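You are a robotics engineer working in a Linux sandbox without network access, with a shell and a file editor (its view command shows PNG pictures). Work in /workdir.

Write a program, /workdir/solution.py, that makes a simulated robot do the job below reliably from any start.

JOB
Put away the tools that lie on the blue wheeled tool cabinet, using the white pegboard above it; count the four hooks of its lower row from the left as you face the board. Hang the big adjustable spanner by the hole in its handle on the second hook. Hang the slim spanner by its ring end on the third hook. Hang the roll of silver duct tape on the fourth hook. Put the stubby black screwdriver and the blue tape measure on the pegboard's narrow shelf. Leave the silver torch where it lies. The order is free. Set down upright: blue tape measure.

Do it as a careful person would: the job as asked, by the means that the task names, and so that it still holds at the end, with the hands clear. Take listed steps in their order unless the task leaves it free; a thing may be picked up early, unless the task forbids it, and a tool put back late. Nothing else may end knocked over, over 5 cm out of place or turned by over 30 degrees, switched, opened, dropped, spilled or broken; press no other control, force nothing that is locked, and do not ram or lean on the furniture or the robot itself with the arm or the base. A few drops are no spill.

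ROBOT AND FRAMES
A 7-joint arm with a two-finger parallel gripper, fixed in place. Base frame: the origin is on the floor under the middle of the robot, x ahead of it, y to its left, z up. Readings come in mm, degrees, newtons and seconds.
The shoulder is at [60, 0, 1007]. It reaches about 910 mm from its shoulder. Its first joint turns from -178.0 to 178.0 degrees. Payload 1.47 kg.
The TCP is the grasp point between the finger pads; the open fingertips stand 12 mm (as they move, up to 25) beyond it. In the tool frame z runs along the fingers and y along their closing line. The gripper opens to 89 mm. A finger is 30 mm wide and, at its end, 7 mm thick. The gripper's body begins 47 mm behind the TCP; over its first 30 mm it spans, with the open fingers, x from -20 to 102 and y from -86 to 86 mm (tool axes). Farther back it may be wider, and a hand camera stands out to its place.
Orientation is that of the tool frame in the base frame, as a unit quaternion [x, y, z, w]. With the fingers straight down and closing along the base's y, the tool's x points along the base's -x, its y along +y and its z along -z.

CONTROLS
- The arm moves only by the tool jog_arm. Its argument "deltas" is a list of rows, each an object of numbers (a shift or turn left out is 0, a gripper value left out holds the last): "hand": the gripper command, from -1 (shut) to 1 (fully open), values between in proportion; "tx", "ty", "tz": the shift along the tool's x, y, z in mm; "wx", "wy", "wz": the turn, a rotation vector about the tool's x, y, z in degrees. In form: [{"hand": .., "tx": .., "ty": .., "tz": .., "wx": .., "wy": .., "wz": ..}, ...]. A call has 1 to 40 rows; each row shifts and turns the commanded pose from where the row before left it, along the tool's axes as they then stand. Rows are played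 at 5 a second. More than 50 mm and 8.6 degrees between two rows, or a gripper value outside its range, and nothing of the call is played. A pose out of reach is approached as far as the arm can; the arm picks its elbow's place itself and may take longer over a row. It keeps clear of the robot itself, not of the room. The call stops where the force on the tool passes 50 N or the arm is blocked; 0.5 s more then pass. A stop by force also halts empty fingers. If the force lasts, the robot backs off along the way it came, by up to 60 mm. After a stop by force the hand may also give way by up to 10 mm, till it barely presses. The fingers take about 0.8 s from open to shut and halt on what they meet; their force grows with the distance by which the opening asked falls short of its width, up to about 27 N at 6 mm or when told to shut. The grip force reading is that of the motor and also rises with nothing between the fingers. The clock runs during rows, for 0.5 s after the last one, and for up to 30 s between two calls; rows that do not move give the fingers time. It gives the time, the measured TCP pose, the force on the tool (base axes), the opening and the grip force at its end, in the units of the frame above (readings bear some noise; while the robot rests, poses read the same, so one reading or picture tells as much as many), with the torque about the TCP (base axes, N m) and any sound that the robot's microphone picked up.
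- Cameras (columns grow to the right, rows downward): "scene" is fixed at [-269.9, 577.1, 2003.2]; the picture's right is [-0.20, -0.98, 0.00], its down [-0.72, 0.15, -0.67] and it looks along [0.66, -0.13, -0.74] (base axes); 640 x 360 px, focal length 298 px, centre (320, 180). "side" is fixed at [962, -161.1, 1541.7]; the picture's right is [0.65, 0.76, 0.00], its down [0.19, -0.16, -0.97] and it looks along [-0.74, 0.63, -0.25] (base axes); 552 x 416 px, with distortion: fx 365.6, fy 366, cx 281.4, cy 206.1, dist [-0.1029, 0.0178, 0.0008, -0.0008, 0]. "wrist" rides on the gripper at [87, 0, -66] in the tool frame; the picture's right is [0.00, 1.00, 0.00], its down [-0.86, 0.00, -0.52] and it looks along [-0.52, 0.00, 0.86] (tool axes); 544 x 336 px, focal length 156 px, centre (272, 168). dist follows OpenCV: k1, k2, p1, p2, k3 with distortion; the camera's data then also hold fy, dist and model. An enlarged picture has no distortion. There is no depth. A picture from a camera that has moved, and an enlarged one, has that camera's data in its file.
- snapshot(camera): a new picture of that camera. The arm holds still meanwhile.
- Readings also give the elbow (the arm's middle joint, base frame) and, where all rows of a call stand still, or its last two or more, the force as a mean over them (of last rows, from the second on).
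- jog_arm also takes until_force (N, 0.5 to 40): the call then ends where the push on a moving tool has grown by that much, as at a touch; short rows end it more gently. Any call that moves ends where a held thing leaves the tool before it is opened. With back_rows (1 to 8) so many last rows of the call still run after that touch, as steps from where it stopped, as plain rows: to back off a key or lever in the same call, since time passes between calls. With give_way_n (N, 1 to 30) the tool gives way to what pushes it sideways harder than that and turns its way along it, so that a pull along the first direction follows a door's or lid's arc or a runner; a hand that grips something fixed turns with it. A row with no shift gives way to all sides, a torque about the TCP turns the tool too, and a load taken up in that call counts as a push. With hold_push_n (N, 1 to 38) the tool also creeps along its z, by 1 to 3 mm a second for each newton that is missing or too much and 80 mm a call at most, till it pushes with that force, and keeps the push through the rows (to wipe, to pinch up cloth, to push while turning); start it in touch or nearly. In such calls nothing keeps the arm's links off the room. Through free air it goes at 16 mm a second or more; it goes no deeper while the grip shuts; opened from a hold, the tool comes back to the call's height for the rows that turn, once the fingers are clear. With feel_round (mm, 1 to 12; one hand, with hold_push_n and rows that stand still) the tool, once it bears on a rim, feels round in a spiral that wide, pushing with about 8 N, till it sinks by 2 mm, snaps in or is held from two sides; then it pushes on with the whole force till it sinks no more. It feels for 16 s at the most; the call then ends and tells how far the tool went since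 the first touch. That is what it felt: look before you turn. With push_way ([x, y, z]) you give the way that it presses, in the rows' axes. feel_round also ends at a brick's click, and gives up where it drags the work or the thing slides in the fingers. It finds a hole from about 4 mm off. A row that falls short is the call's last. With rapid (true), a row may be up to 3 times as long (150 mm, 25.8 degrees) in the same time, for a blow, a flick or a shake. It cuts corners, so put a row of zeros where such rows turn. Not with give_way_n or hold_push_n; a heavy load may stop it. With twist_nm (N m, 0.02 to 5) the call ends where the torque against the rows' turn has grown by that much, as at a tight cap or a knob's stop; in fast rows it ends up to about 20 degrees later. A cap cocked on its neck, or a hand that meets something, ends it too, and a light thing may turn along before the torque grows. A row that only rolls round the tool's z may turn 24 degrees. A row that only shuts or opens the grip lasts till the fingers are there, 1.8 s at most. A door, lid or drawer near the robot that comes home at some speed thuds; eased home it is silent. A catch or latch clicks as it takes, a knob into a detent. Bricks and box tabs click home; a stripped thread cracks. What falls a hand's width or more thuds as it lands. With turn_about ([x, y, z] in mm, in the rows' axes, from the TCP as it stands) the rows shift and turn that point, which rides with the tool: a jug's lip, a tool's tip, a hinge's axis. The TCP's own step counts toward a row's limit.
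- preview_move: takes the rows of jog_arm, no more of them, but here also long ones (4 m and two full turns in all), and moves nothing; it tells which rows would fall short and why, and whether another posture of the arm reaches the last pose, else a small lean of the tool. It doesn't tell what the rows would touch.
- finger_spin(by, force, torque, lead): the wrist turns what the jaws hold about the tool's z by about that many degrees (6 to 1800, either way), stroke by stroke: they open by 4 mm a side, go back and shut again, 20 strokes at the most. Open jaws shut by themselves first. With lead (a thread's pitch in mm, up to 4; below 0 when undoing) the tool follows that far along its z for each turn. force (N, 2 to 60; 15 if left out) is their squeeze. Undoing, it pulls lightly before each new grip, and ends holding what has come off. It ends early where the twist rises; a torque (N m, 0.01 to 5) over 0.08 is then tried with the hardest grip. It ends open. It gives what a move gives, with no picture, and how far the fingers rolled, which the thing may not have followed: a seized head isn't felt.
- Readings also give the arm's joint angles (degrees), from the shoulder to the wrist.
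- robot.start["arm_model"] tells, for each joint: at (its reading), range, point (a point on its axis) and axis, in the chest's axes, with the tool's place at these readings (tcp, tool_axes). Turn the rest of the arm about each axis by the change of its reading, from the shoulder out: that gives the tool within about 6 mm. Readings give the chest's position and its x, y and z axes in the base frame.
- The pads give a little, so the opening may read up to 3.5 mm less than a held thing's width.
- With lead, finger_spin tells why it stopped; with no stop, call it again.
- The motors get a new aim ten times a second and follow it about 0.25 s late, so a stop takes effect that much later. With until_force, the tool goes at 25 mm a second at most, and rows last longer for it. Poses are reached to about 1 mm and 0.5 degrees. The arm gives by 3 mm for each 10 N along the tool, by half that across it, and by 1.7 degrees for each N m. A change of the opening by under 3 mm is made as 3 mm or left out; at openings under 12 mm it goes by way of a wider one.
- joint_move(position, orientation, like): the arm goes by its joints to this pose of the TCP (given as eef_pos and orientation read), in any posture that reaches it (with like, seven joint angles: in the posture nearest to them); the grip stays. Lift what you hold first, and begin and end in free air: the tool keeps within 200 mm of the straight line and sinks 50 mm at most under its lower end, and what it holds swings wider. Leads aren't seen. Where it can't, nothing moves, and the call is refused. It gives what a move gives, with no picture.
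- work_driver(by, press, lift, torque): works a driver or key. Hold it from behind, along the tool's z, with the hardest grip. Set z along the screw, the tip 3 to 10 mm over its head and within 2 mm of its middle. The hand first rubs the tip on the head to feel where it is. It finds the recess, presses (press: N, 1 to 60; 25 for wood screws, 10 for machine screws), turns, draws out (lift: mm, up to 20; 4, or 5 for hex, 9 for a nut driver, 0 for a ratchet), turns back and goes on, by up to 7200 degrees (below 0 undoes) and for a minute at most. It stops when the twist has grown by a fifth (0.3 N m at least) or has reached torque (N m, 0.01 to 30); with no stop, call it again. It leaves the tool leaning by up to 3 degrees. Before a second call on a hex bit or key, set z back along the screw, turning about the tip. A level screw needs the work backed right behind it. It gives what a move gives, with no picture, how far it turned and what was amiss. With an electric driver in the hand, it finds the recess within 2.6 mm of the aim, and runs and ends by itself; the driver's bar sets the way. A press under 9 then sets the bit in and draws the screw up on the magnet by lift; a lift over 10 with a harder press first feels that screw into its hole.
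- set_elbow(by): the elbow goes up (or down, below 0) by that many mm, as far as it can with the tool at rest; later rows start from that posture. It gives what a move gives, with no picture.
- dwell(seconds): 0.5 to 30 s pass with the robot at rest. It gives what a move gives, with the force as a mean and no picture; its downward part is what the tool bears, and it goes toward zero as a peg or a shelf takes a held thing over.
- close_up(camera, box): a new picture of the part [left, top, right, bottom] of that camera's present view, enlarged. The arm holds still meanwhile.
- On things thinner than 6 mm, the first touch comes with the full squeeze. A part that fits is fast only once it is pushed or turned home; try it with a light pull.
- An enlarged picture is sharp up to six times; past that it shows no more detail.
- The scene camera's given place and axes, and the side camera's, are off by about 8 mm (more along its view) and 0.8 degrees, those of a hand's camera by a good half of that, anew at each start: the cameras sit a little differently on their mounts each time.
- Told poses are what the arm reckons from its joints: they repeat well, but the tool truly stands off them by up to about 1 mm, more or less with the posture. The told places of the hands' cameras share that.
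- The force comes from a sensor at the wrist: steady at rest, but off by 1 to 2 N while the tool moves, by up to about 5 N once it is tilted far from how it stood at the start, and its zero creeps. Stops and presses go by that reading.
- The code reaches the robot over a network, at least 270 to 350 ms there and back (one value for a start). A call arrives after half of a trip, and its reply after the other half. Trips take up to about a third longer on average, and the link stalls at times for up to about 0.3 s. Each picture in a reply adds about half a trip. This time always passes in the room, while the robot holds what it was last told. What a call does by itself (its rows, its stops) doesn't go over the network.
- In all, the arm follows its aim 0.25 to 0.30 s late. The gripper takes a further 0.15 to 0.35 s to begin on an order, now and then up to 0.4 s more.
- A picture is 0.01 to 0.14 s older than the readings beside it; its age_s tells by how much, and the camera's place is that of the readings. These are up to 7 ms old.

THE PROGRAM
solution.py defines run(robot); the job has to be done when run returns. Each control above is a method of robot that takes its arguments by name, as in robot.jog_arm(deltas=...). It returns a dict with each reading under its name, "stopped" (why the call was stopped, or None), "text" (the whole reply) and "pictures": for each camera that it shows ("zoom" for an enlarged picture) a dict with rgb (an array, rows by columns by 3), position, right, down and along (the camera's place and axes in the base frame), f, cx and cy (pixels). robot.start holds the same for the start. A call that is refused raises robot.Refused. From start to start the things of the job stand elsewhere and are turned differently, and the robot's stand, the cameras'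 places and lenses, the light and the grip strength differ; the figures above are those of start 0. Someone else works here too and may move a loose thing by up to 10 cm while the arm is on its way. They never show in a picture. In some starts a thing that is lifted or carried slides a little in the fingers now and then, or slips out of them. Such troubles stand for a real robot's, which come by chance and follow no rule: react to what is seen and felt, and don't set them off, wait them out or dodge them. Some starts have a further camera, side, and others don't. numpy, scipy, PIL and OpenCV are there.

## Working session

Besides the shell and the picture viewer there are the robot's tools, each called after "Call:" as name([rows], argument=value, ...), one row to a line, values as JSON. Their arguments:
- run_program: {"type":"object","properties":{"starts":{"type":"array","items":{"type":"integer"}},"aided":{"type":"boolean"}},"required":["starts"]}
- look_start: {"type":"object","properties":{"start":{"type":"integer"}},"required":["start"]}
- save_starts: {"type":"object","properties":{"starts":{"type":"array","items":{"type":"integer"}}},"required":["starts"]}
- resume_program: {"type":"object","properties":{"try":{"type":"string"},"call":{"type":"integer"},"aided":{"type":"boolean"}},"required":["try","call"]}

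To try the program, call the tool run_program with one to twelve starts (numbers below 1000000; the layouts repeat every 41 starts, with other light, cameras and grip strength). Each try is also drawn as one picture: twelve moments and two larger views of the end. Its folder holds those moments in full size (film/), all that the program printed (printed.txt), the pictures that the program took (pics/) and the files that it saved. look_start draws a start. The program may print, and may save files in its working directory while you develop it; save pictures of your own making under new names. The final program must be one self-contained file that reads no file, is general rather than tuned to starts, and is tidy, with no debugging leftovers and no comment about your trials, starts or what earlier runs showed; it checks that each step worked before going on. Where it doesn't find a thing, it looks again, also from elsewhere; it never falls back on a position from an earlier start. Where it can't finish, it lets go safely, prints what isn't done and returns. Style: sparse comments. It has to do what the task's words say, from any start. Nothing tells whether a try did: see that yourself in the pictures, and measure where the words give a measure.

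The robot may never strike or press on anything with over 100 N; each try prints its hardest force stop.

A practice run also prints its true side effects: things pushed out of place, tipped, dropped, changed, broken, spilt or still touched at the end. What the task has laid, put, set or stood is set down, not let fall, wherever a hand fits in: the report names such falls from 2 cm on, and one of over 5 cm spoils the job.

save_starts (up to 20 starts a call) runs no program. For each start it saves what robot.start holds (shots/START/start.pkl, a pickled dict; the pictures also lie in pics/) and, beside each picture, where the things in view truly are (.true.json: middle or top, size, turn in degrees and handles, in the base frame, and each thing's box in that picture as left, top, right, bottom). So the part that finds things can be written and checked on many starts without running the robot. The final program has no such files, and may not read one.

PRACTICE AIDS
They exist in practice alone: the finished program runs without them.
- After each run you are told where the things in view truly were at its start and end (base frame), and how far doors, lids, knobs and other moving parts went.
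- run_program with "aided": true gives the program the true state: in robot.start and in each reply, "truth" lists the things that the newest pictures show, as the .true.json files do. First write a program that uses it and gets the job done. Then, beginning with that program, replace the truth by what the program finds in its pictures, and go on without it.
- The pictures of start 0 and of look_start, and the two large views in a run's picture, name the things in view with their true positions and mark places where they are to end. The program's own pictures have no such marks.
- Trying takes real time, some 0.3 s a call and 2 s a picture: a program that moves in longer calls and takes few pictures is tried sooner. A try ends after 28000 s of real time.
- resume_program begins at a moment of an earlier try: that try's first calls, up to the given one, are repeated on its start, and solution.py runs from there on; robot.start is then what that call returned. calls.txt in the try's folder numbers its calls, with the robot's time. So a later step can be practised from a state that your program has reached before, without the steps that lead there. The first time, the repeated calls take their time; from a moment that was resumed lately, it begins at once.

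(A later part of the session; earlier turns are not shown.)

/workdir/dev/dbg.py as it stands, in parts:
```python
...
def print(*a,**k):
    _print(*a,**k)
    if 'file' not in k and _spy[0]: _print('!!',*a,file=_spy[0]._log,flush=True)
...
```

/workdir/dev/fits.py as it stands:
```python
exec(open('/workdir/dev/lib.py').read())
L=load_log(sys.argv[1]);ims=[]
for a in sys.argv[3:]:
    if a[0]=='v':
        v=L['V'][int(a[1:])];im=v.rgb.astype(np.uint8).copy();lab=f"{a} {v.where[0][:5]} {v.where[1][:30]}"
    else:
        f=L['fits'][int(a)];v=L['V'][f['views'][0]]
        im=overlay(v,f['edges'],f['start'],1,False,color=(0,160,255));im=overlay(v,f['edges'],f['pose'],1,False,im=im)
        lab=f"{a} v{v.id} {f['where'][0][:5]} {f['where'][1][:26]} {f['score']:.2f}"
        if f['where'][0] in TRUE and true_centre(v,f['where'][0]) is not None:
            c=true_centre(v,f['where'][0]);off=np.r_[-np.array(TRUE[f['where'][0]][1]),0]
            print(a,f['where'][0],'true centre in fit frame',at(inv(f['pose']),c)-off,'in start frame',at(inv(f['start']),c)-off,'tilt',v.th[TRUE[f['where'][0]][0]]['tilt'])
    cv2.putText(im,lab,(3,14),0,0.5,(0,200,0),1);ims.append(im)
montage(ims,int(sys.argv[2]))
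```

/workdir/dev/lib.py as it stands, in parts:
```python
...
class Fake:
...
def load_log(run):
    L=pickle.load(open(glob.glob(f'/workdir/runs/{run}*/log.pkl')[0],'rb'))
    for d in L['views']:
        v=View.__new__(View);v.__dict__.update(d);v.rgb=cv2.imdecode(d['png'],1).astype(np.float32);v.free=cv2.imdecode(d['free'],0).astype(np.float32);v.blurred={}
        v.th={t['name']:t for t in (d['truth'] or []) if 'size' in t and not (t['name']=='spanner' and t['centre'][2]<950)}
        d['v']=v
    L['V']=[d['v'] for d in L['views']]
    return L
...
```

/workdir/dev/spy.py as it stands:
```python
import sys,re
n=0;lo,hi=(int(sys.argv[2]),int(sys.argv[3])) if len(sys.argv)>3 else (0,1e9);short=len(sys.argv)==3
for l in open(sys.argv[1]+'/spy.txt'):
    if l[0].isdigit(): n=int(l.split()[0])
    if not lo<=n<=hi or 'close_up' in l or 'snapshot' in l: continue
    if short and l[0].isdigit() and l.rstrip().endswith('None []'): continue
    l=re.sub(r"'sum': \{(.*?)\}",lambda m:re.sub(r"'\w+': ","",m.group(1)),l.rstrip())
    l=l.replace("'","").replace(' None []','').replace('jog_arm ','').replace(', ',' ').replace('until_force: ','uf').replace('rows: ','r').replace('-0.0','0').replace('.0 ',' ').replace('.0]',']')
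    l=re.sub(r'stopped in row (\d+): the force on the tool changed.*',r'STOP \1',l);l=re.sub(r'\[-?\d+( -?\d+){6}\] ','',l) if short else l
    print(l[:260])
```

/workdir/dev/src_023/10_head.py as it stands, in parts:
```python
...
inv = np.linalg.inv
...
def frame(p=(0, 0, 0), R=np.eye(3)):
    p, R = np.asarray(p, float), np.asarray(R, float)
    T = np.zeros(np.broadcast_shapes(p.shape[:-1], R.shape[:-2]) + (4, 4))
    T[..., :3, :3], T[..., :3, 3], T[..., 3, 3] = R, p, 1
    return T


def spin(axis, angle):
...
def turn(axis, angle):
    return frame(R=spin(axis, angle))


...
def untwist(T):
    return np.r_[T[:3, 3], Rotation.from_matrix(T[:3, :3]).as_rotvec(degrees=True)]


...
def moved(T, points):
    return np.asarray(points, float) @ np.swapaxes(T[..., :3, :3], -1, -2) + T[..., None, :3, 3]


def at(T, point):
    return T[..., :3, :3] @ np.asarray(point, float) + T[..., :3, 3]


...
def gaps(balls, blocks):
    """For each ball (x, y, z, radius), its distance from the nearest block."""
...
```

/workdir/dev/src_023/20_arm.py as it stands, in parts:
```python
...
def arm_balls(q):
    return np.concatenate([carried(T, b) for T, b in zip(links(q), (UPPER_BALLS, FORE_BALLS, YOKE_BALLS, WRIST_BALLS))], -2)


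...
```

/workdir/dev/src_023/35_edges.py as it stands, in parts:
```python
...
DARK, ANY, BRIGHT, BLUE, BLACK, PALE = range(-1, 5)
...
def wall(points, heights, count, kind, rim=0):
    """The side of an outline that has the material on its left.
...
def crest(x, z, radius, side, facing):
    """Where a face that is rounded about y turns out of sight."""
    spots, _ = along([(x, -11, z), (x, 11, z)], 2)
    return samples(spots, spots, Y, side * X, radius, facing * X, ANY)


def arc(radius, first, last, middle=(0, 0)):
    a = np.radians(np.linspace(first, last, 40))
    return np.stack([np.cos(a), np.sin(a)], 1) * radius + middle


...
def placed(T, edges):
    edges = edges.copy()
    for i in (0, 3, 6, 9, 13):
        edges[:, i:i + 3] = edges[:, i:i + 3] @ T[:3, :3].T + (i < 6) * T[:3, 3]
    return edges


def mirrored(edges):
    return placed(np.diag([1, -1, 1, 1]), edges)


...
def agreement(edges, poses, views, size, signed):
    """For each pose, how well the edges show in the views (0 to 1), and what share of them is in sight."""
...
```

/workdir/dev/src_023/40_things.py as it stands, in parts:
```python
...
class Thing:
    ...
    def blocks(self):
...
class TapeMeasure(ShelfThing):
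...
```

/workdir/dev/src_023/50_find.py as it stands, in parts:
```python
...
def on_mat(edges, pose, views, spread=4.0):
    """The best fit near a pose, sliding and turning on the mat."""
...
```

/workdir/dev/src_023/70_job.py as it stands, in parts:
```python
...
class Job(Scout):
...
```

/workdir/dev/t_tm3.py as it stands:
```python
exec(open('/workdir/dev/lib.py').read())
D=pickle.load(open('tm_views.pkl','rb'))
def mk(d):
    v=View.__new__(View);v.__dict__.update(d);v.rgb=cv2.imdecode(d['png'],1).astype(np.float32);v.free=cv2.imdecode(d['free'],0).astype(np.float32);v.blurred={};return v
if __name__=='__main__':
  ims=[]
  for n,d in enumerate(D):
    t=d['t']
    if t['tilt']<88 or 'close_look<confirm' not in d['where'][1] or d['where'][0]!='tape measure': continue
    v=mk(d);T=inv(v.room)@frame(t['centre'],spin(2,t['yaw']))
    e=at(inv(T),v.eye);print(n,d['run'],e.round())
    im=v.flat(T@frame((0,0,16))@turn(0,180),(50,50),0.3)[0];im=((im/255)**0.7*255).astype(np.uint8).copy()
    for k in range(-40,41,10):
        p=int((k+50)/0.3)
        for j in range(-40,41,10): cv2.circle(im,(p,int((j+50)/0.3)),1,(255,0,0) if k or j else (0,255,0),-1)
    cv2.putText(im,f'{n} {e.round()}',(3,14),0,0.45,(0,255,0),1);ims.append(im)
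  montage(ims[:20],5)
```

View /workdir/view/m.png

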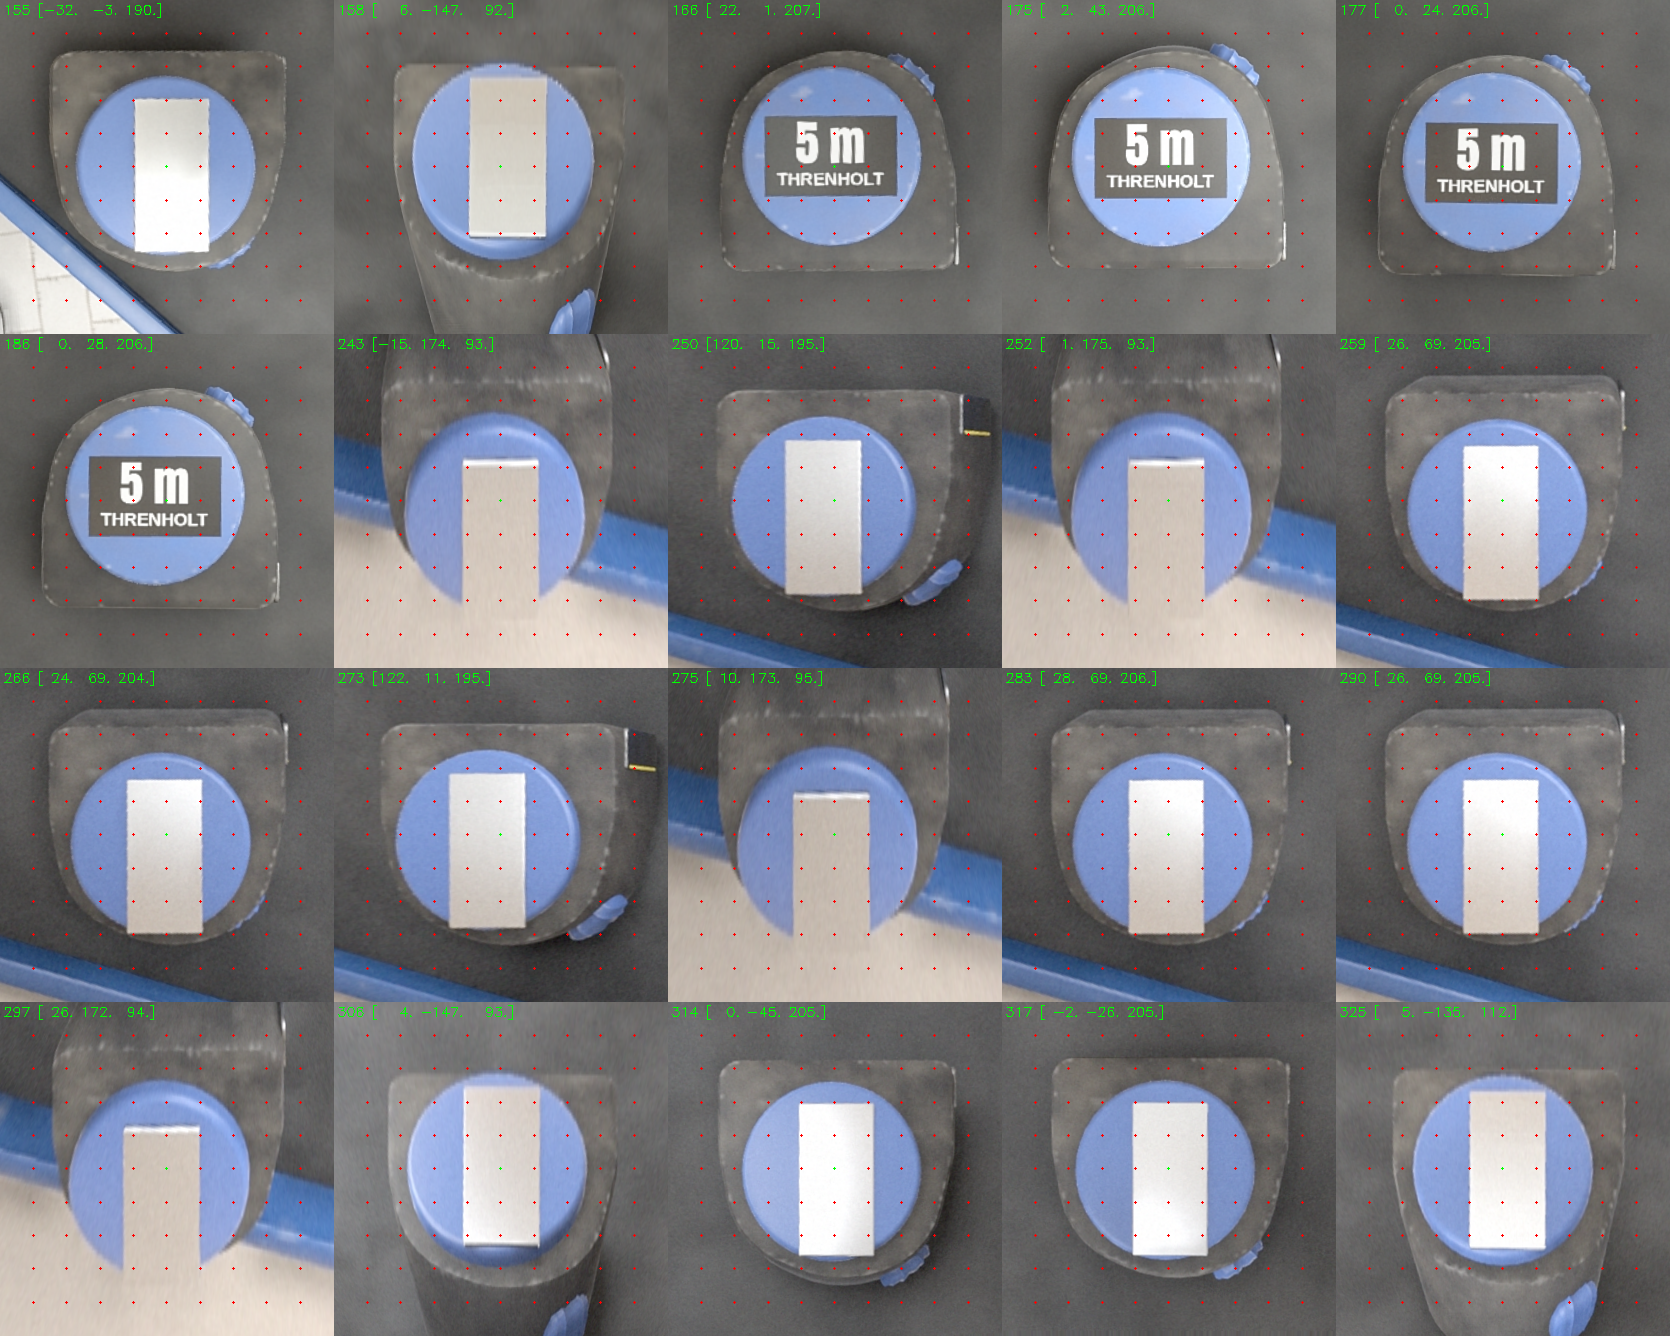

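```bash
cd /workdir/dev; cat > t_tm4.py <<'E'
__name__='x'
exec(open('/workdir/dev/t_tm3.py').read())
def rect(x0,x1,z0,z1): return [(x0,z0),(x1,z0),(x1,z1),(x0,z1),(x0,z0)]
def model(p):
    flank = placed(turn(0, 90), np.vstack([
        wall([(p['fx'], p['bz']), (p['fx2'], -12), *arc(p['R'], 0, 180, (p['Rx'], p['Rz'])), (p['bx'], p['bz']), (p['fx'], p['bz'])], (-p['t'], p['t']), 14, ANY, 1),
        wall(arc(p['r'], 0, 360, (p['cx'], p['cz'])), (p['d0'], p['d1']), 9, BLUE, -1)]))
    label=placed(turn(0,90),wall(rect(p['l0'],p['l1'],p['l2'],p['l3']),(p['ly'],)*2,4,DARK,1))
    clip=mirrored(placed(turn(0,90),wall(rect(p['c0'],p['c1'],p['c2'],p['c3']),(p['cy'],)*2,4,BRIGHT,1)))
    button = placed(frame((-1.5, 0, 0)) @ turn(1, p['ba']), wall(arc(1, 0, 360) * (p['b0'], p['b1']), (p['b2'], p['b3']), 4, BLUE, -1))
    return np.vstack([flank, mirrored(flank), label,clip,button, crest(p['Rx'], p['Rz'], p['R'], 1, -1), crest(p['Rx'], p['Rz'], p['R'], -1, 1),
                       crest(p['fx']-1, p['bz']+1, 1.5, 1, 1), crest(p['bx']+1, p['bz']+1, 1.5, -1, -1)])
P=dict(fx=36,bz=-32,fx2=35,R=34.8,Rx=-0.8,Rz=-0.3,bx=-34.5,t=15,r=26.5,cx=-1,cz=0,d0=16,d1=18,l0=-21,l1=19,l2=-11,l3=13,ly=18.5,c0=-11,c1=11,c2=-20,c3=25,cy=20,ba=40.5,b0=10,b1=8,b2=35,b3=37.5)
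S=[]
for n,d in enumerate(D):
    t=d['t']
    if 'close_look<confirm' not in d['where'][1] or d['where'][0]!='tape measure' or 3<t['tilt']<88: continue
    v=mk(d);T=inv(v.room)@frame(t['centre'],spin(2,t['yaw']))
    if t['tilt']>80: T[2,3]=976;T=max((T@turn(0,a) for a in (90,-90)),key=lambda T:agreement(model(P),T[None],[v],2,True)[0][0])
    else: T[2,3]=993.5
    if agreement(model(P),T[None],[v],3,True)[0][0]>0.25: S.append([v,T,T,t['tilt']>80])
print(len(S),sum(s[3] for s in S))
def total(p,size):
    e=model(p);return np.mean([agreement(e,s[1][None],[s[0]],size,True)[0][0] for s in S])
old=[on_mat(TapeMeasure.edges,s[2],[s[0]],2).score for s in S]
print('old',np.mean([o for o,s in zip(old,S) if s[3]]),np.mean([o for o,s in zip(old,S) if not s[3]]))
for it,size in enumerate((1.5,1.0,0.8,0.8)):
    e=model(P);sc=[]
    for s in S: r=on_mat(e,s[2],[s[0]],2);s[1]=r.pose;sc.append(r.score)
    off=np.array([untwist(inv(s[2])@s[1]) for s in S]);ly=np.array([s[3] for s in S]);sc=np.array(sc)
    print(it,sc[ly].mean().round(3),sc[~ly].mean().round(3),sc.min().round(2),'off ly',off[ly].mean(0),off[ly].std(0),'up',off[~ly].mean(0),off[~ly].std(0))
    best=total(P,size)
    for k in P:
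        for d in (0.5,-0.5):
            while (c:=total({**P,k:P[k]+d},size))>best+1e-4: best=c;P[k]+=d
    print({k:round(v,1) for k,v in P.items()})
E
time python3 t_tm4.py
```

```text
92 25
old 0.5525384401413269 0.5737992530439755
0 0.551 0.547 0.47 off ly [ 0.1   0.    0.02  0.   -0.37 -0.  ] [1.06 0.   1.45 0.   1.52 0.  ] up [-0.65  0.52  0.    0.    0.    0.5 ] [1.46 1.21 0.   0.   0.   1.55]
{'fx': 35.5, 'bz': -32, 'fx2': 35, 'R': 34.8, 'Rx': -0.3, 'Rz': -0.3, 'bx': -35.0, 't': 15.5, 'r': 26.5, 'cx': -1.5, 'cz': 1.5, 'd0': 16, 'd1': 19.0, 'l0': -21, 'l1': 17.0, 'l2': -11, 'l3': 12.5, 'ly': 17.5, 'c0': -11, 'c1': 11, 'c2': -18.5, 'c3': 27.0, 'cy': 20, 'ba': 41.0, 'b0': 10, 'b1': 8.5, 'b2': 35, 'b3': 37.5}
1 0.626 0.581 0.48 off ly [ 0.17  0.   -0.46  0.   -0.47 -0.  ] [0.92 0.   1.45 0.   0.74 0.  ] up [-0.56  0.12  0.    0.    0.    1.14] [1.53 1.28 0.   0.   0.   1.63]
{'fx': 35.0, 'bz': -32, 'fx2': 35, 'R': 34.8, 'Rx': -0.3, 'Rz': -0.3, 'bx': -35.0, 't': 15.5, 'r': 26.5, 'cx': -1.5, 'cz': 2.0, 'd0': 16, 'd1': 19.0, 'l0': -21, 'l1': 17.0, 'l2': -11, 'l3': 13.0, 'ly': 17.5, 'c0': -11, 'c1': 11, 'c2': -18.0, 'c3': 27.5, 'cy': 20, 'ba': 41.5, 'b0': 10, 'b1': 8.5, 'b2': 35, 'b3': 37.5}
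2 0.631 0.583 0.5 off ly [ 0.16  0.   -0.69  0.   -0.66 -0.  ] [0.94 0.   1.4  0.   0.77 0.  ] up [-0.7   0.12  0.    0.    0.    0.97] [1.45 1.35 0.   0.   0.   1.82]
{'fx': 35.0, 'bz': -32, 'fx2': 35, 'R': 34.8, 'Rx': -0.3, 'Rz': -0.3, 'bx': -35.0, 't': 15.5, 'r': 26.5, 'cx': -1.5, 'cz': 2.0, 'd0': 16, 'd1': 19.0, 'l0': -21.5, 'l1': 17.5, 'l2': -10.5, 'l3': 13.0, 'ly': 17.5, 'c0': -11, 'c1': 11, 'c2': -17.5, 'c3': 27.5, 'cy': 20, 'ba': 41.5, 'b0': 10, 'b1': 8.5, 'b2': 35.5, 'b3': 37.5}
3 0.633 0.584 0.45 off ly [ 0.15  0.   -0.74  0.   -0.66 -0.  ] [0.96 0.   1.4  0.   0.81 0.  ] up [-0.57  0.09  0.    0.    0.    1.07] [1.49 1.3  0.   0.   0.   1.6 ]
{'fx': 35.0, 'bz': -32, 'fx2': 35, 'R': 34.8, 'Rx': -0.3, 'Rz': -0.3, 'bx': -35.0, 't': 15.5, 'r': 26.5, 'cx': -1.5, 'cz': 2.5, 'd0': 16, 'd1': 19.0, 'l0': -21.5, 'l1': 17.5, 'l2': -10.5, 'l3': 13.0, 'ly': 17.5, 'c0': -11, 'c1': 11, 'c2': -17.5, 'c3': 27.5, 'cy': 20, 'ba': 41.5, 'b0': 10, 'b1': 8.5, 'b2': 35.5, 'b3': 37.5}
real	2m24.885s
user	2m12.526s
sys	0m11.750s
```

```bash
cd /workdir/dev; cat ed.py; python3 spy.py ../runs/023_start36 s | grep -E "^(!!|# (move|search)|[0-9]+ pick)" | cut -c1-170 | sed -n '7,60p'
```

```text
def sub(f,a,b,n=1):
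    s=open('/workdir/dev/src/'+f).read();assert s.count(a)>=1,(f,a);assert n==0 or s.count(a)==1,('many',f,a);open('/workdir/dev/src/'+f,'w').write(s.replace(a,b))
def cut(f,a,b,new):
    s=open('/workdir/dev/src/'+f).read();i=s.index(a);j=s.index(b,i) if b else len(s);open('/workdir/dev/src/'+f,'w').write(s[:i]+new+s[j:])
# move screwdriver 331  grip z [-0.87 0 -0.5] w 35 62 goal [-12 -29 1244] 5s
# move tape measure 253  grip z [0.94 0 -0.34] w 30 60 goal [-205 -47 1262] 4s
!! tape measure: the hand met something on its way down
# search tape measure 0.59 [109.2 -71.4 993.5] 94 [0 0 1]
# move tape measure 353  grip z [0.94 0 -0.34] w 30 60 goal [-205 -47 1262] 31s
!! tape measure: the hand met something on its way down
# move tape measure 403 turning grip z [0.64 0 -0.77] w 30 60 goal [-2 -277 994] 32s
!! tape measure: the duct tape is not where it was seen
# search tape measure 0.58 [108.9 -69.9 993.5] 95 [0 0 1]
# move tape measure 453  grip z [0.94 0 -0.34] w 30 60 goal [-205 -47 1262] 12s
!! tape measure: the hand met something on its way down
# search tape measure 0.59 [109.1 -70.6 993.5] 94 [0 0 1]
# move tape measure 501 turning grip z [0.64 0 -0.77] w 30 60 goal [-1 -277 994] 11s
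!! tape measure: the duct tape is not where it was seen
# search tape measure 0.57 [109.8 -70.1 993.5] 92 [0 0 1]
# move tape measure 551  grip z [0.94 0 -0.34] w 30 60 goal [-205 -47 1262] 9s
!! tape measure: the hand met something on its way down
# search tape measure 0.59 [109.3 -72.2 993.5] 94 [0 0 1]
# move duct tape 221  grip z [0.17 0.3 -0.94] w 22 48 goal [368 -56 1389] 22s
# move adjustable spanner 169  grip z [-0.5 0 -0.87] w 22 44 goal [-114 -65 1422] 24s
!! adjustable spanner: it is not between the fingers
# search adjustable spanner 0.80 [80.5 -371.8 964.5] 31 [0 0 1]
# move adjustable spanner 173  grip z [-0.5 0 -0.87] w 22 44 goal [-114 -65 1422] 14s
# move slim spanner 151  grip z [-0.34 0 -0.94] w 13 35 goal [114 -54 1422] 13s
# move tape measure 579 turning grip z [0.5 0 -0.87] w 30 60 goal [59 -319 994] 12s
!! tape measure: it slipped out of the fingers
# search tape measure 0.61 [-34.2 -214 978] -166 [0 1 0]
# move tape measure 2080 turning grip z [0.17 -0.98 0] w 68 88.9 goal [-1 -237 978] 19s
# move tape measure 428 turning grip z [0 -0.71 -0.71] w 71 88.9 goal [-1 -237 994] 22s
# move tape measure 428 turning grip z [0 -0.71 -0.71] w 71 88.9 goal [-1 -237 994] 18s
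# move tape measure 428 turning grip z [0 -0.64 -0.77] w 71 88.9 goal [-1 -237 994] 20s
!! tape measure: it slipped out of the fingers
# search tape measure 0.64 [1.3 -239.1 978] 18 [0 1 0]
# move tape measure 429 turning grip z [0 -0.64 -0.77] w 71 88.9 goal [-1 -237 994] 16s
# move tape measure 349  grip z [-0.94 0 -0.34] w 30 60 goal [205 -47 1262] 7s
!! tape measure: it slipped out of the fingers
# search tape measure 0.65 [183.7 -149.5 993.5] -87 [0 0 1]
# move tape measure 429 turning grip z [-0.5 0 -0.87] w 30 46 goal [-2 -237 994] 10s
!! tape measure: it slipped out of the fingers
# search tape measure 0.64 [134.3 -189.4 993.5] -83 [0 0 1]
# move tape measure 381  grip z [-0.94 0 -0.34] w 30 60 goal [205 -47 1262] 10s
!! tape measure: the hand met something on its way down
# move tape measure 391  grip z [-0.77 0 -0.64] w 30 60 goal [205 -47 1262] 8s
!! tape measure: it cannot go there as it is held
# move tape measure 357  grip z [-0.94 0 -0.34] w 30 60 goal [205 -47 1262] 7s
!! All five tools are put away.
```

```bash
cd /workdir/dev; python3 spy.py ../runs/023_start36 | grep -B4 -A1 "hand met" | cut -c1-230 | sed -n '1,14p;22,40p'; python3 - <<'E'
exec(open('/workdir/dev/lib.py').read())
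L=load_log('023_start36')
V=[v for v in L['V'] if v.where[0] in('tape measure',) and 'confirm' in v.where[1]]+[v for v in L['V'] if 'neigh' in v.where[1] and v.where[0]=='duct tape']
print([(v.id,v.where[1][:12]) for v in V]);print({k:(None if p is None else p[:3,3].round()) for k,(p,d) in V[0].things.items()})
for n,f in enumerate(L['fits']):
    if f['where'][0]=='duct tape' and 'neigh' in f['where'][1]: print(n,f['views'],round(f['score'],2),round(f['sight'],2))
E
```

```text
# fit 32 tape measure on_mat<sight<confirm view 17 score 0.50 sight 0.99 [-0.4 0.7 0 0 0 3.3]
# fit 33 duct tape on_mat<sight<confirm_neighbours view 18 score 0.75 sight 0.90 [-1 -1.5 0 0 0 -15.3]
# fit 34 torch on_mat<sight<confirm_neighbours view 18 score 0.69 sight 0.64 [1.1 -0.3 0 0 0 -1.5]
46 pick<put_away {uf6 r8 -31.2 3.9 76.7 2.7 -0.1 -1.0} -> 117.1 [111 -94.9 1011.8] [21 27 32 120 8 -34 -20] F [0.1 1.1 0.2] w 59.5
!! tape measure: the hand met something on its way down
47 back_out<recover {uf20 r17 31.3 0.3 -77.6 0.3 -0.2 -0.2} -> 121.4 [116.8 -158.1 1068.1] [6 9 41 133 -4 -29 -3] F [0.4 1.2 0.3] w 59.5
--
57 travel<pick {r11 19 245 225 -1.9 37.3 -12.2} -> 164.3 [116.9 -157.4 1067.5] [29 7 17 133 -6 -30 2] F [0.1 0.8 0.1] w 59.5
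# fit 50 tape measure on_mat<sight<confirm view 25 score 0.47 sight 0.99 [-1.3 0.3 0 0 0 1.5]
59 pick<put_away {uf6 r8 -31.4 0.9 75.6 1.5 -0.1 -0.7} -> 169.4 [111 -96.6 1012.5] [37 24 10 120 -6 -34 0] F [0.3 0.7 0.3] w 59.5
60 pick<put_away {uf6 r1 -4.5 0 10.9 0 0 0} -> 170.7 [110.4 -88.2 1004.2] [37 26 10 118 -6 -34 -1] F [0.3 0.7 0.1] w 59.5
!! tape measure: the hand met something on its way down
61 back_out<recover {uf20 r19 36 0.6 -87.2 0.3 -0.3 0.2} -> 175.5 [117.2 -157 1068.3] [30 7 13 132 -15 -29 9] F [-0.4 0.9 -0.2] w 59.5
--
111 set_width<pick {r1 0.3} -> 355.6 [-99.4 -358 1270.5] [72 -17 6 97 -7 67 36] F [-0.2 0.6 0.2] w 59.5
112 travel<pick {r11 22.8 254.1 226 -4.3 37.2 -12.6} -> 359.5 [111.3 -156.2 1067.8] [60 7 -14 132 -4 -30 4] F [0.1 0.8 0.4] w 59.5
# fit 107 tape measure on_mat<sight<confirm view 55 score 0.52 sight 0.99 [-1.5 1.2 0 0 0 3.5]
114 pick<put_away {uf6 r8 -31.9 5.9 75.2 2.9 0.1 -1.2} -> 364.7 [111.3 -96.2 1012.2] [52 24 -10 120 -16 -35 15] F [0.1 0.8 0.3] w 59.5
!! tape measure: the hand met something on its way down
115 back_out<recover {uf20 r17 31.3 -0.1 -76.6 0.1 -0.2 -0.2} -> 369 [117.2 -156.8 1066.6] [52 8 -11 132 -18 -31 14] F [0.2 0.9 0.2] w 59.5
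--
384 travel<pick {r11 -72.3 -37.8 2.7 8.5 -1.5 -2.7} -> 1196.6 [141.8 -257.2 1067.1] [-8 -11 37 148 -41 -38 33] F [0.3 1.3 -0.1] w 59.5
# fit 253 tape measure on_mat<sight<confirm view 139 score 0.56 sight 0.99 [-0.1 -0.9 0 0 0 3.1]
# fit 254 torch on_mat<sight<confirm_neighbours view 140 score 0.70 sight 0.99 [-5.6 1.1 0 0 0 -0.4]
387 pick<put_away {uf6 r8 -30.9 3.2 67.9 2.6 0 -1.2} -> 1202 [135.2 -203.7 1015.4] [-5 11 43 143 -20 -40 2] F [0 0.8 -0.4] w 59.5
!! tape measure: the hand met something on its way down
388 back_out<recover {uf20 r16 30.6 0.7 -68.8 0 -0.2 0.0} -> 1206 [145.2 -257.7 1067.2] [-12 -9 38 146 -48 -41 35] F [0 1.3 -0.2] w 59.5
[(17, 'close_look<c'), (18, 'confirm_neig'), (25, 'close_look<c'), (32, 'close_look<c'), (33, 'confirm_neig'), (40, 'close_look<c'), (47, 'close_look<c'), (48, 'confirm_neig'), (55, 'close_look<c'), (87, 'close_look<c'), (88, 'confirm_neig'), (96, 'close_look<c'), (99, 'close_look<c'), (100, 'confirm_neig'), (104, 'close_look<c'), (108, 'close_look<c'), (109, 'confirm_neig'), (119, 'close_look<c'), (122, 'close_look<c'), (123, 'confirm_neig'), (131, 'close_look<c'), (139, 'close_look<c'), (140, 'confirm_neig'), (147, 'close_look<c'), (150, 'close_look<c'), (151, 'confirm_neig'), (63, 'confirm_neig')]
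{'adjustable spanner': array([ -16., -371.,  964.]), 'slim spanner': array([ -76., -218.,  964.]), 'duct tape': array([-105., -108.,  984.]), 'torch': array([ 245., -102.,  982.]), 'tape measure': array([110., -70., 994.]), 'screwdriver': array([ -11.,  -27., 1244.])}
33 [18] 0.75 0.9
58 [33] 0.24 0.81
91 [48] 0.21 0.76
```

```bash
cd /workdir/dev; python3 fits.py 023_start36 2 33 58 91 v17; python3 - <<'E'
exec(open('/workdir/dev/lib.py').read())
L=load_log('023_start36');v=L['V'][17]
J=Job(Fake(36));J.arm.room=v.room;J.cabinet=v.cabinet;J.hooks=v.hooks
for t in J.things: t.pose,t.placed=v.things[t.name]
B=J.blocks()
for q in ([21,27,32,120,8,-34,-20],[37,26,10,118,-6,-34,-1],[52,24,-10,120,-16,-35,15],[-5,11,43,143,-20,-40,2]):
    b=arm_balls(np.array(q,float));b[:,:3]=moved(inv(v.room),b[:,:3])
    G=np.array([gaps(b,[k]) for k in B]);i,j=np.unravel_index(G.argmin(),G.shape);print(G.min(),i,B[i],j,b[j])
E
```

```text
33 duct tape true centre in fit frame [1.11 0.91 0.  ] in start frame [ 0.34 -0.94  0.  ] tilt 0
58 duct tape true centre in fit frame [ 1.16 -2.24  0.  ] in start frame [ 0.5 -0.5  0. ] tilt 0
91 duct tape true centre in fit frame [ 1.38 -2.33  0.  ] in start frame [ 0.1  -0.32  0.  ] tilt 0
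6.647766 0 [  -1.38 -207.19  480.    337.    226.    480.     -0.31    0.  ] 13 [ 152.81 -354.66 1010.65   44.  ]
5.0752716 20 [ 119.22 -282.25  967.75   34.     28.      7.75   33.69   15.  ] 17 [ 134.24 -343.37 1018.4    48.  ]
9.100403 0 [  -1.38 -207.19  480.    337.    226.    480.     -0.31    0.  ] 16 [ 110.1 -360.9 1013.1   44. ]
12.793854 3 [  -2.57 -429.19  486.    337.      4.    486.     -0.31    0.  ] 17 [ 185.82 -459.74 1027.17   48.  ]
```

View /workdir/view/m.png

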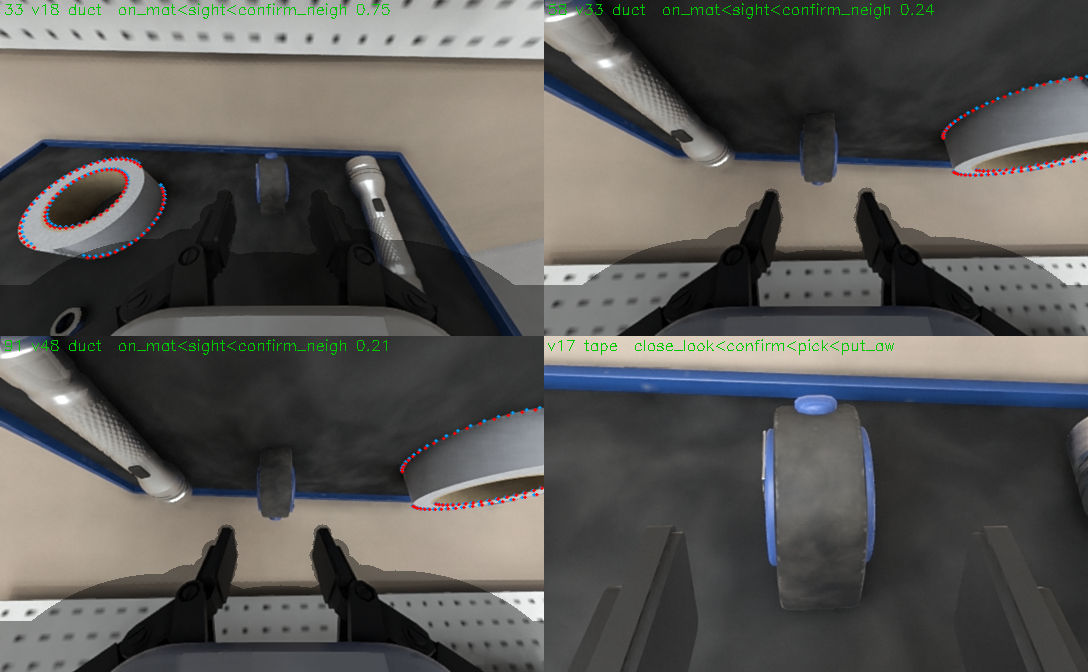

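```bash
cd /workdir/dev; python3 - <<'E'
exec(open('/workdir/dev/lib.py').read())
L=load_log('023_start36')
for v in L['V'][96:124]:
    t=v.th.get('tape measure')
    if t and 'mat_views' not in v.where[1]: print(v.id,v.call,v.where[1][:40],at(inv(v.room),t['centre']).round(),t['tilt'],v.tool[:3,3].round(),v.tool[:3,2],v.width)
E
python3 fits.py 023_start36 3 v101 v102 v103 v104 v105 v106 v107 v120 v121 >/dev/null;  python3 spy.py ../runs/023_start36 272 288 | cut -c1-170
```

```text
96 250 close_look<confirm<pick<put_away [ -34. -213.  976.] 90 [ -21. -210. 1072.] [-0.17 -0.05 -0.98] 88.8
97 252 close_look<pick<put_away [ -34. -213.  976.] 90 [ -30. -212.  984.] [-0.16 -0.04 -0.99] 88.8
98 258 check_hold<present<set_down<put_away [  -0. -237. 1060.] 89 [  -5. -238. 1070.] [ 0.17  0.05 -0.98] 67.2
99 267 close_look<confirm<pick<put_away [  -0. -237.  976.] 90 [   8. -279. 1074.] [-0.17  0.69 -0.7 ] 88.8
100 268 confirm_neighbours<pick<put_away [  -0. -237.  976.] 90 [   8. -279. 1074.] [-0.17  0.69 -0.7 ] 88.8
101 270 close_look<pick<put_away [  -0. -237.  976.] 90 [  -0. -235.  980.] [-0.17  0.69 -0.71] 88.8
102 275 check_hold<present<set_down<put_away [  -7. -238. 1077.] 1 [   0. -237. 1076.] [-0.68 -0.17 -0.71] 72.0
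103 279 check_hold<present<set_down<put_away [  -3. -238. 1062.] 78 [  -3. -235. 1070.] [-0.13  0.53 -0.84] 72.0
104 287 close_look<confirm<pick<put_away [  -0. -237.  976.] 90 [   9. -279. 1073.] [-0.17  0.68 -0.71] 88.8
105 289 close_look<pick<put_away [  -0. -237.  976.] 90 [  -0. -235.  981.] [-0.2   0.68 -0.71] 88.8
106 294 check_hold<present<set_down<put_away [  -6. -237. 1076.] 2 [   1. -236. 1075.] [-0.69 -0.17 -0.7 ] 72.5
107 297 check_hold<present<set_down<put_away [  -2. -238. 1063.] 78 [  -3. -235. 1070.] [-0.14  0.52 -0.84] 72.5
108 305 close_look<confirm<pick<put_away [  -1. -238.  976.] 90 [  11. -283. 1073.] [-0.2   0.74 -0.64] 88.8
109 306 confirm_neighbours<pick<put_away [  -1. -238.  976.] 90 [  11. -283. 1073.] [-0.2   0.74 -0.64] 88.8
110 308 close_look<pick<put_away [  -1. -238.  976.] 90 [  -2. -235.  981.] [-0.22  0.74 -0.64] 88.8
111 314 check_hold<present<set_down<put_away [  -6. -237. 1076.] 2 [   1. -236. 1075.] [-0.62 -0.16 -0.77] 72.0
112 317 check_hold<present<set_down<put_away [  -1. -239. 1063.] 73 [  -3. -236. 1070.] [-0.14  0.53 -0.84] 72.0
119 331 close_look<confirm<pick<put_away [   0. -238.  976.] 90 [  16. -283. 1073.] [-0.23  0.73 -0.65] 88.8
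120 333 close_look<pick<put_away [   0. -238.  976.] 90 [   0. -235.  986.] [-0.23  0.73 -0.64] 88.8
121 339 check_hold<present<set_down<put_away [  -2. -237. 1076.] 1 [   7. -235. 1075.] [-0.62 -0.16 -0.76] 72.0
122 348 close_look<confirm<pick<put_away [  -2. -237.  993.] 1 [  16. -304. 1068.] [-0.23  0.91 -0.34] 59.5
123 349 confirm_neighbours<pick<put_away [  -2. -237.  993.] 1 [  16. -304. 1068.] [-0.23  0.91 -0.34] 59.5
272 pick<put_away {r10 25.6 0.1 -90.5 0 0 0.0} -> 836.1 [11.2 -279 1061.4] [42 -18 18 140 18 14 -14] F [0.4 1.1 -3] w 72.0
273 travel<present {r12 85.5 -53.3 -19.1 11.1 -23.7 54.5} -> 840.6 [-33 -233.1 1138.8] [37 0 17 100 29 58 29] F [0.5 0.4 -2.8] w 72.0
274 travel<present {r11 41.5 45.8 32.6 -14.1 -28.6 54.3} -> 843.6 [0.4 -236.6 1075.6] [32 24 13 77 38 92 73] F [0.2 0.5 -2.6] w 72.0
# fit 184 tape measure refit<check_hold<present view 102 score 0.38 sight 0.76 [-0.9 -0.2 0 -0.1 0.6 -0.3]
# fit 185 tape measure refit<check_hold<present view 102 score 0.62 sight 0.84 [0.5 -5.5 -2.1 12.3 0.1 -0.6]
# fit 186 tape measure refit<check_hold<present view 102 score 0.61 sight 0.84 [0.8 -5.7 7.4 12.3 0.5 -0.4]
# fit 187 tape measure refit<check_hold<present view 102 score 0.24 sight 0.99 [-0.3 0.5 -3 2.2 -0.1 0.3]
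# fit 188 tape measure refit<check_hold<present view 102 score 0.24 sight 0.99 [-0.1 0.3 6.5 4.9 0 0.3]
276 travel<present {r12 -6.6 -39 -42.2 16.2 30.6 -46.8} -> 849.8 [8.3 -204.9 1122.4] [36 4 16 97 23 57 37] F [0.3 0.4 -2.7] w 72.0
277 travel<present {r12 -37.8 13.6 32.6 -11.4 13.9 -55.3} -> 853.1 [0.3 -232.1 1072] [40 -5 19 118 4 35 0] F [0.1 0.6 -2.7] w 72.0
278 travel<present {r1 -2.8 -3.4 0.3 -0.8 0.4 -3.3} -> 854.1 [-3.3 -234.6 1070.1] [40 -6 20 119 2 34 -1] F [0 0.8 -3.1] w 72.0
# fit 189 tape measure refit<check_hold<present view 103 score 0.51 sight 0.82 [0 -0.2 0.6 0 0 -0.1]
# fit 190 tape measure refit<check_hold<present view 103 score 0.54 sight 0.82 [0.9 2.5 -0.4 3.2 -0.1 0.4]
# fit 191 tape measure refit<check_hold<present view 103 score 0.52 sight 0.84 [0.3 8.1 1.5 -0.9 0.3 0.1]
# fit 192 tape measure refit<check_hold<present view 103 score 0.51 sight 0.84 [0.2 17.3 1.5 -0.1 0.4 0.1]
# fit 193 tape measure refit<check_hold<present view 103 score 0.24 sight 0.99 [0.3 1.7 1.4 5 0.1 0.1]
280 feel<carry_in {uf5 r5 -30.1 0.1 45.8 0 -0.1 -0.1} -> 859.2 [-2.5 -235.1 1015.7] [40 -3 20 126 1 25 0] F [0.1 0.4 -3.1] w 72.0
281 feel<carry_in {uf4 r6 -10.9 -0.2 17.2 0 0 -0.1} -> 861.2 [-2.5 -234.6 995] [39 -1 20 127 -1 21 1] F [0.4 0.4 -2.8] w 72.0
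282 feel<lower {uf3 r26 -14 -0.2 21.9 0 0 0.0} -> 863.9 [-2.2 -234.9 990.7] [39 -1 20 128 0 20 1] F [0.4 0.8 -1.7] w 72 STOP 9
283 set_width<let_go {r1 0.9} -> 865.3 [-2.3 -234.9 990.9] [39 -1 20 128 -2 20 2] F [0.2 0.3 -0.8] w 84.8
284 back_out<let_go {uf20 r19 15.6 0.4 -89.1 0 0 0.0} -> 869.9 [6 -269.4 1073.7] [40 -13 18 126 6 34 -4] F [0.4 0.4 -0.2] w 84.8
# move tape measure 428 turning grip z [0 -0.71 -0.71] w 71 88.9 goal [-1 -237 994] 18s
285 set_width<pick {r1 1.0} -> 889.5 [6 -269.4 1073.8] [40 -13 19 126 6 34 -4] F [0.3 0.4 -0.2] w 88.8
286 travel<pick {r2 -8 1.1 -5.4 0.7 12 0.6} -> 890.7 [8.9 -278.9 1073.3] [44 -19 16 138 14 15 -10] F [0.3 0.6 -0.2] w 88.8
# fit 194 tape measure on_mat<sight<confirm view 104 score 0.52 sight 0.99 [1.4 0 1.2 0 1.7 0]
288 pick<put_away {uf6 r10 -34.1 3.3 97.7 1.2 0.1 -1.3} -> 896.6 [-0.3 -234.5 981.2] [50 -1 12 137 22 -2 -21] F [0.2 0.8 0] w 88.8
```

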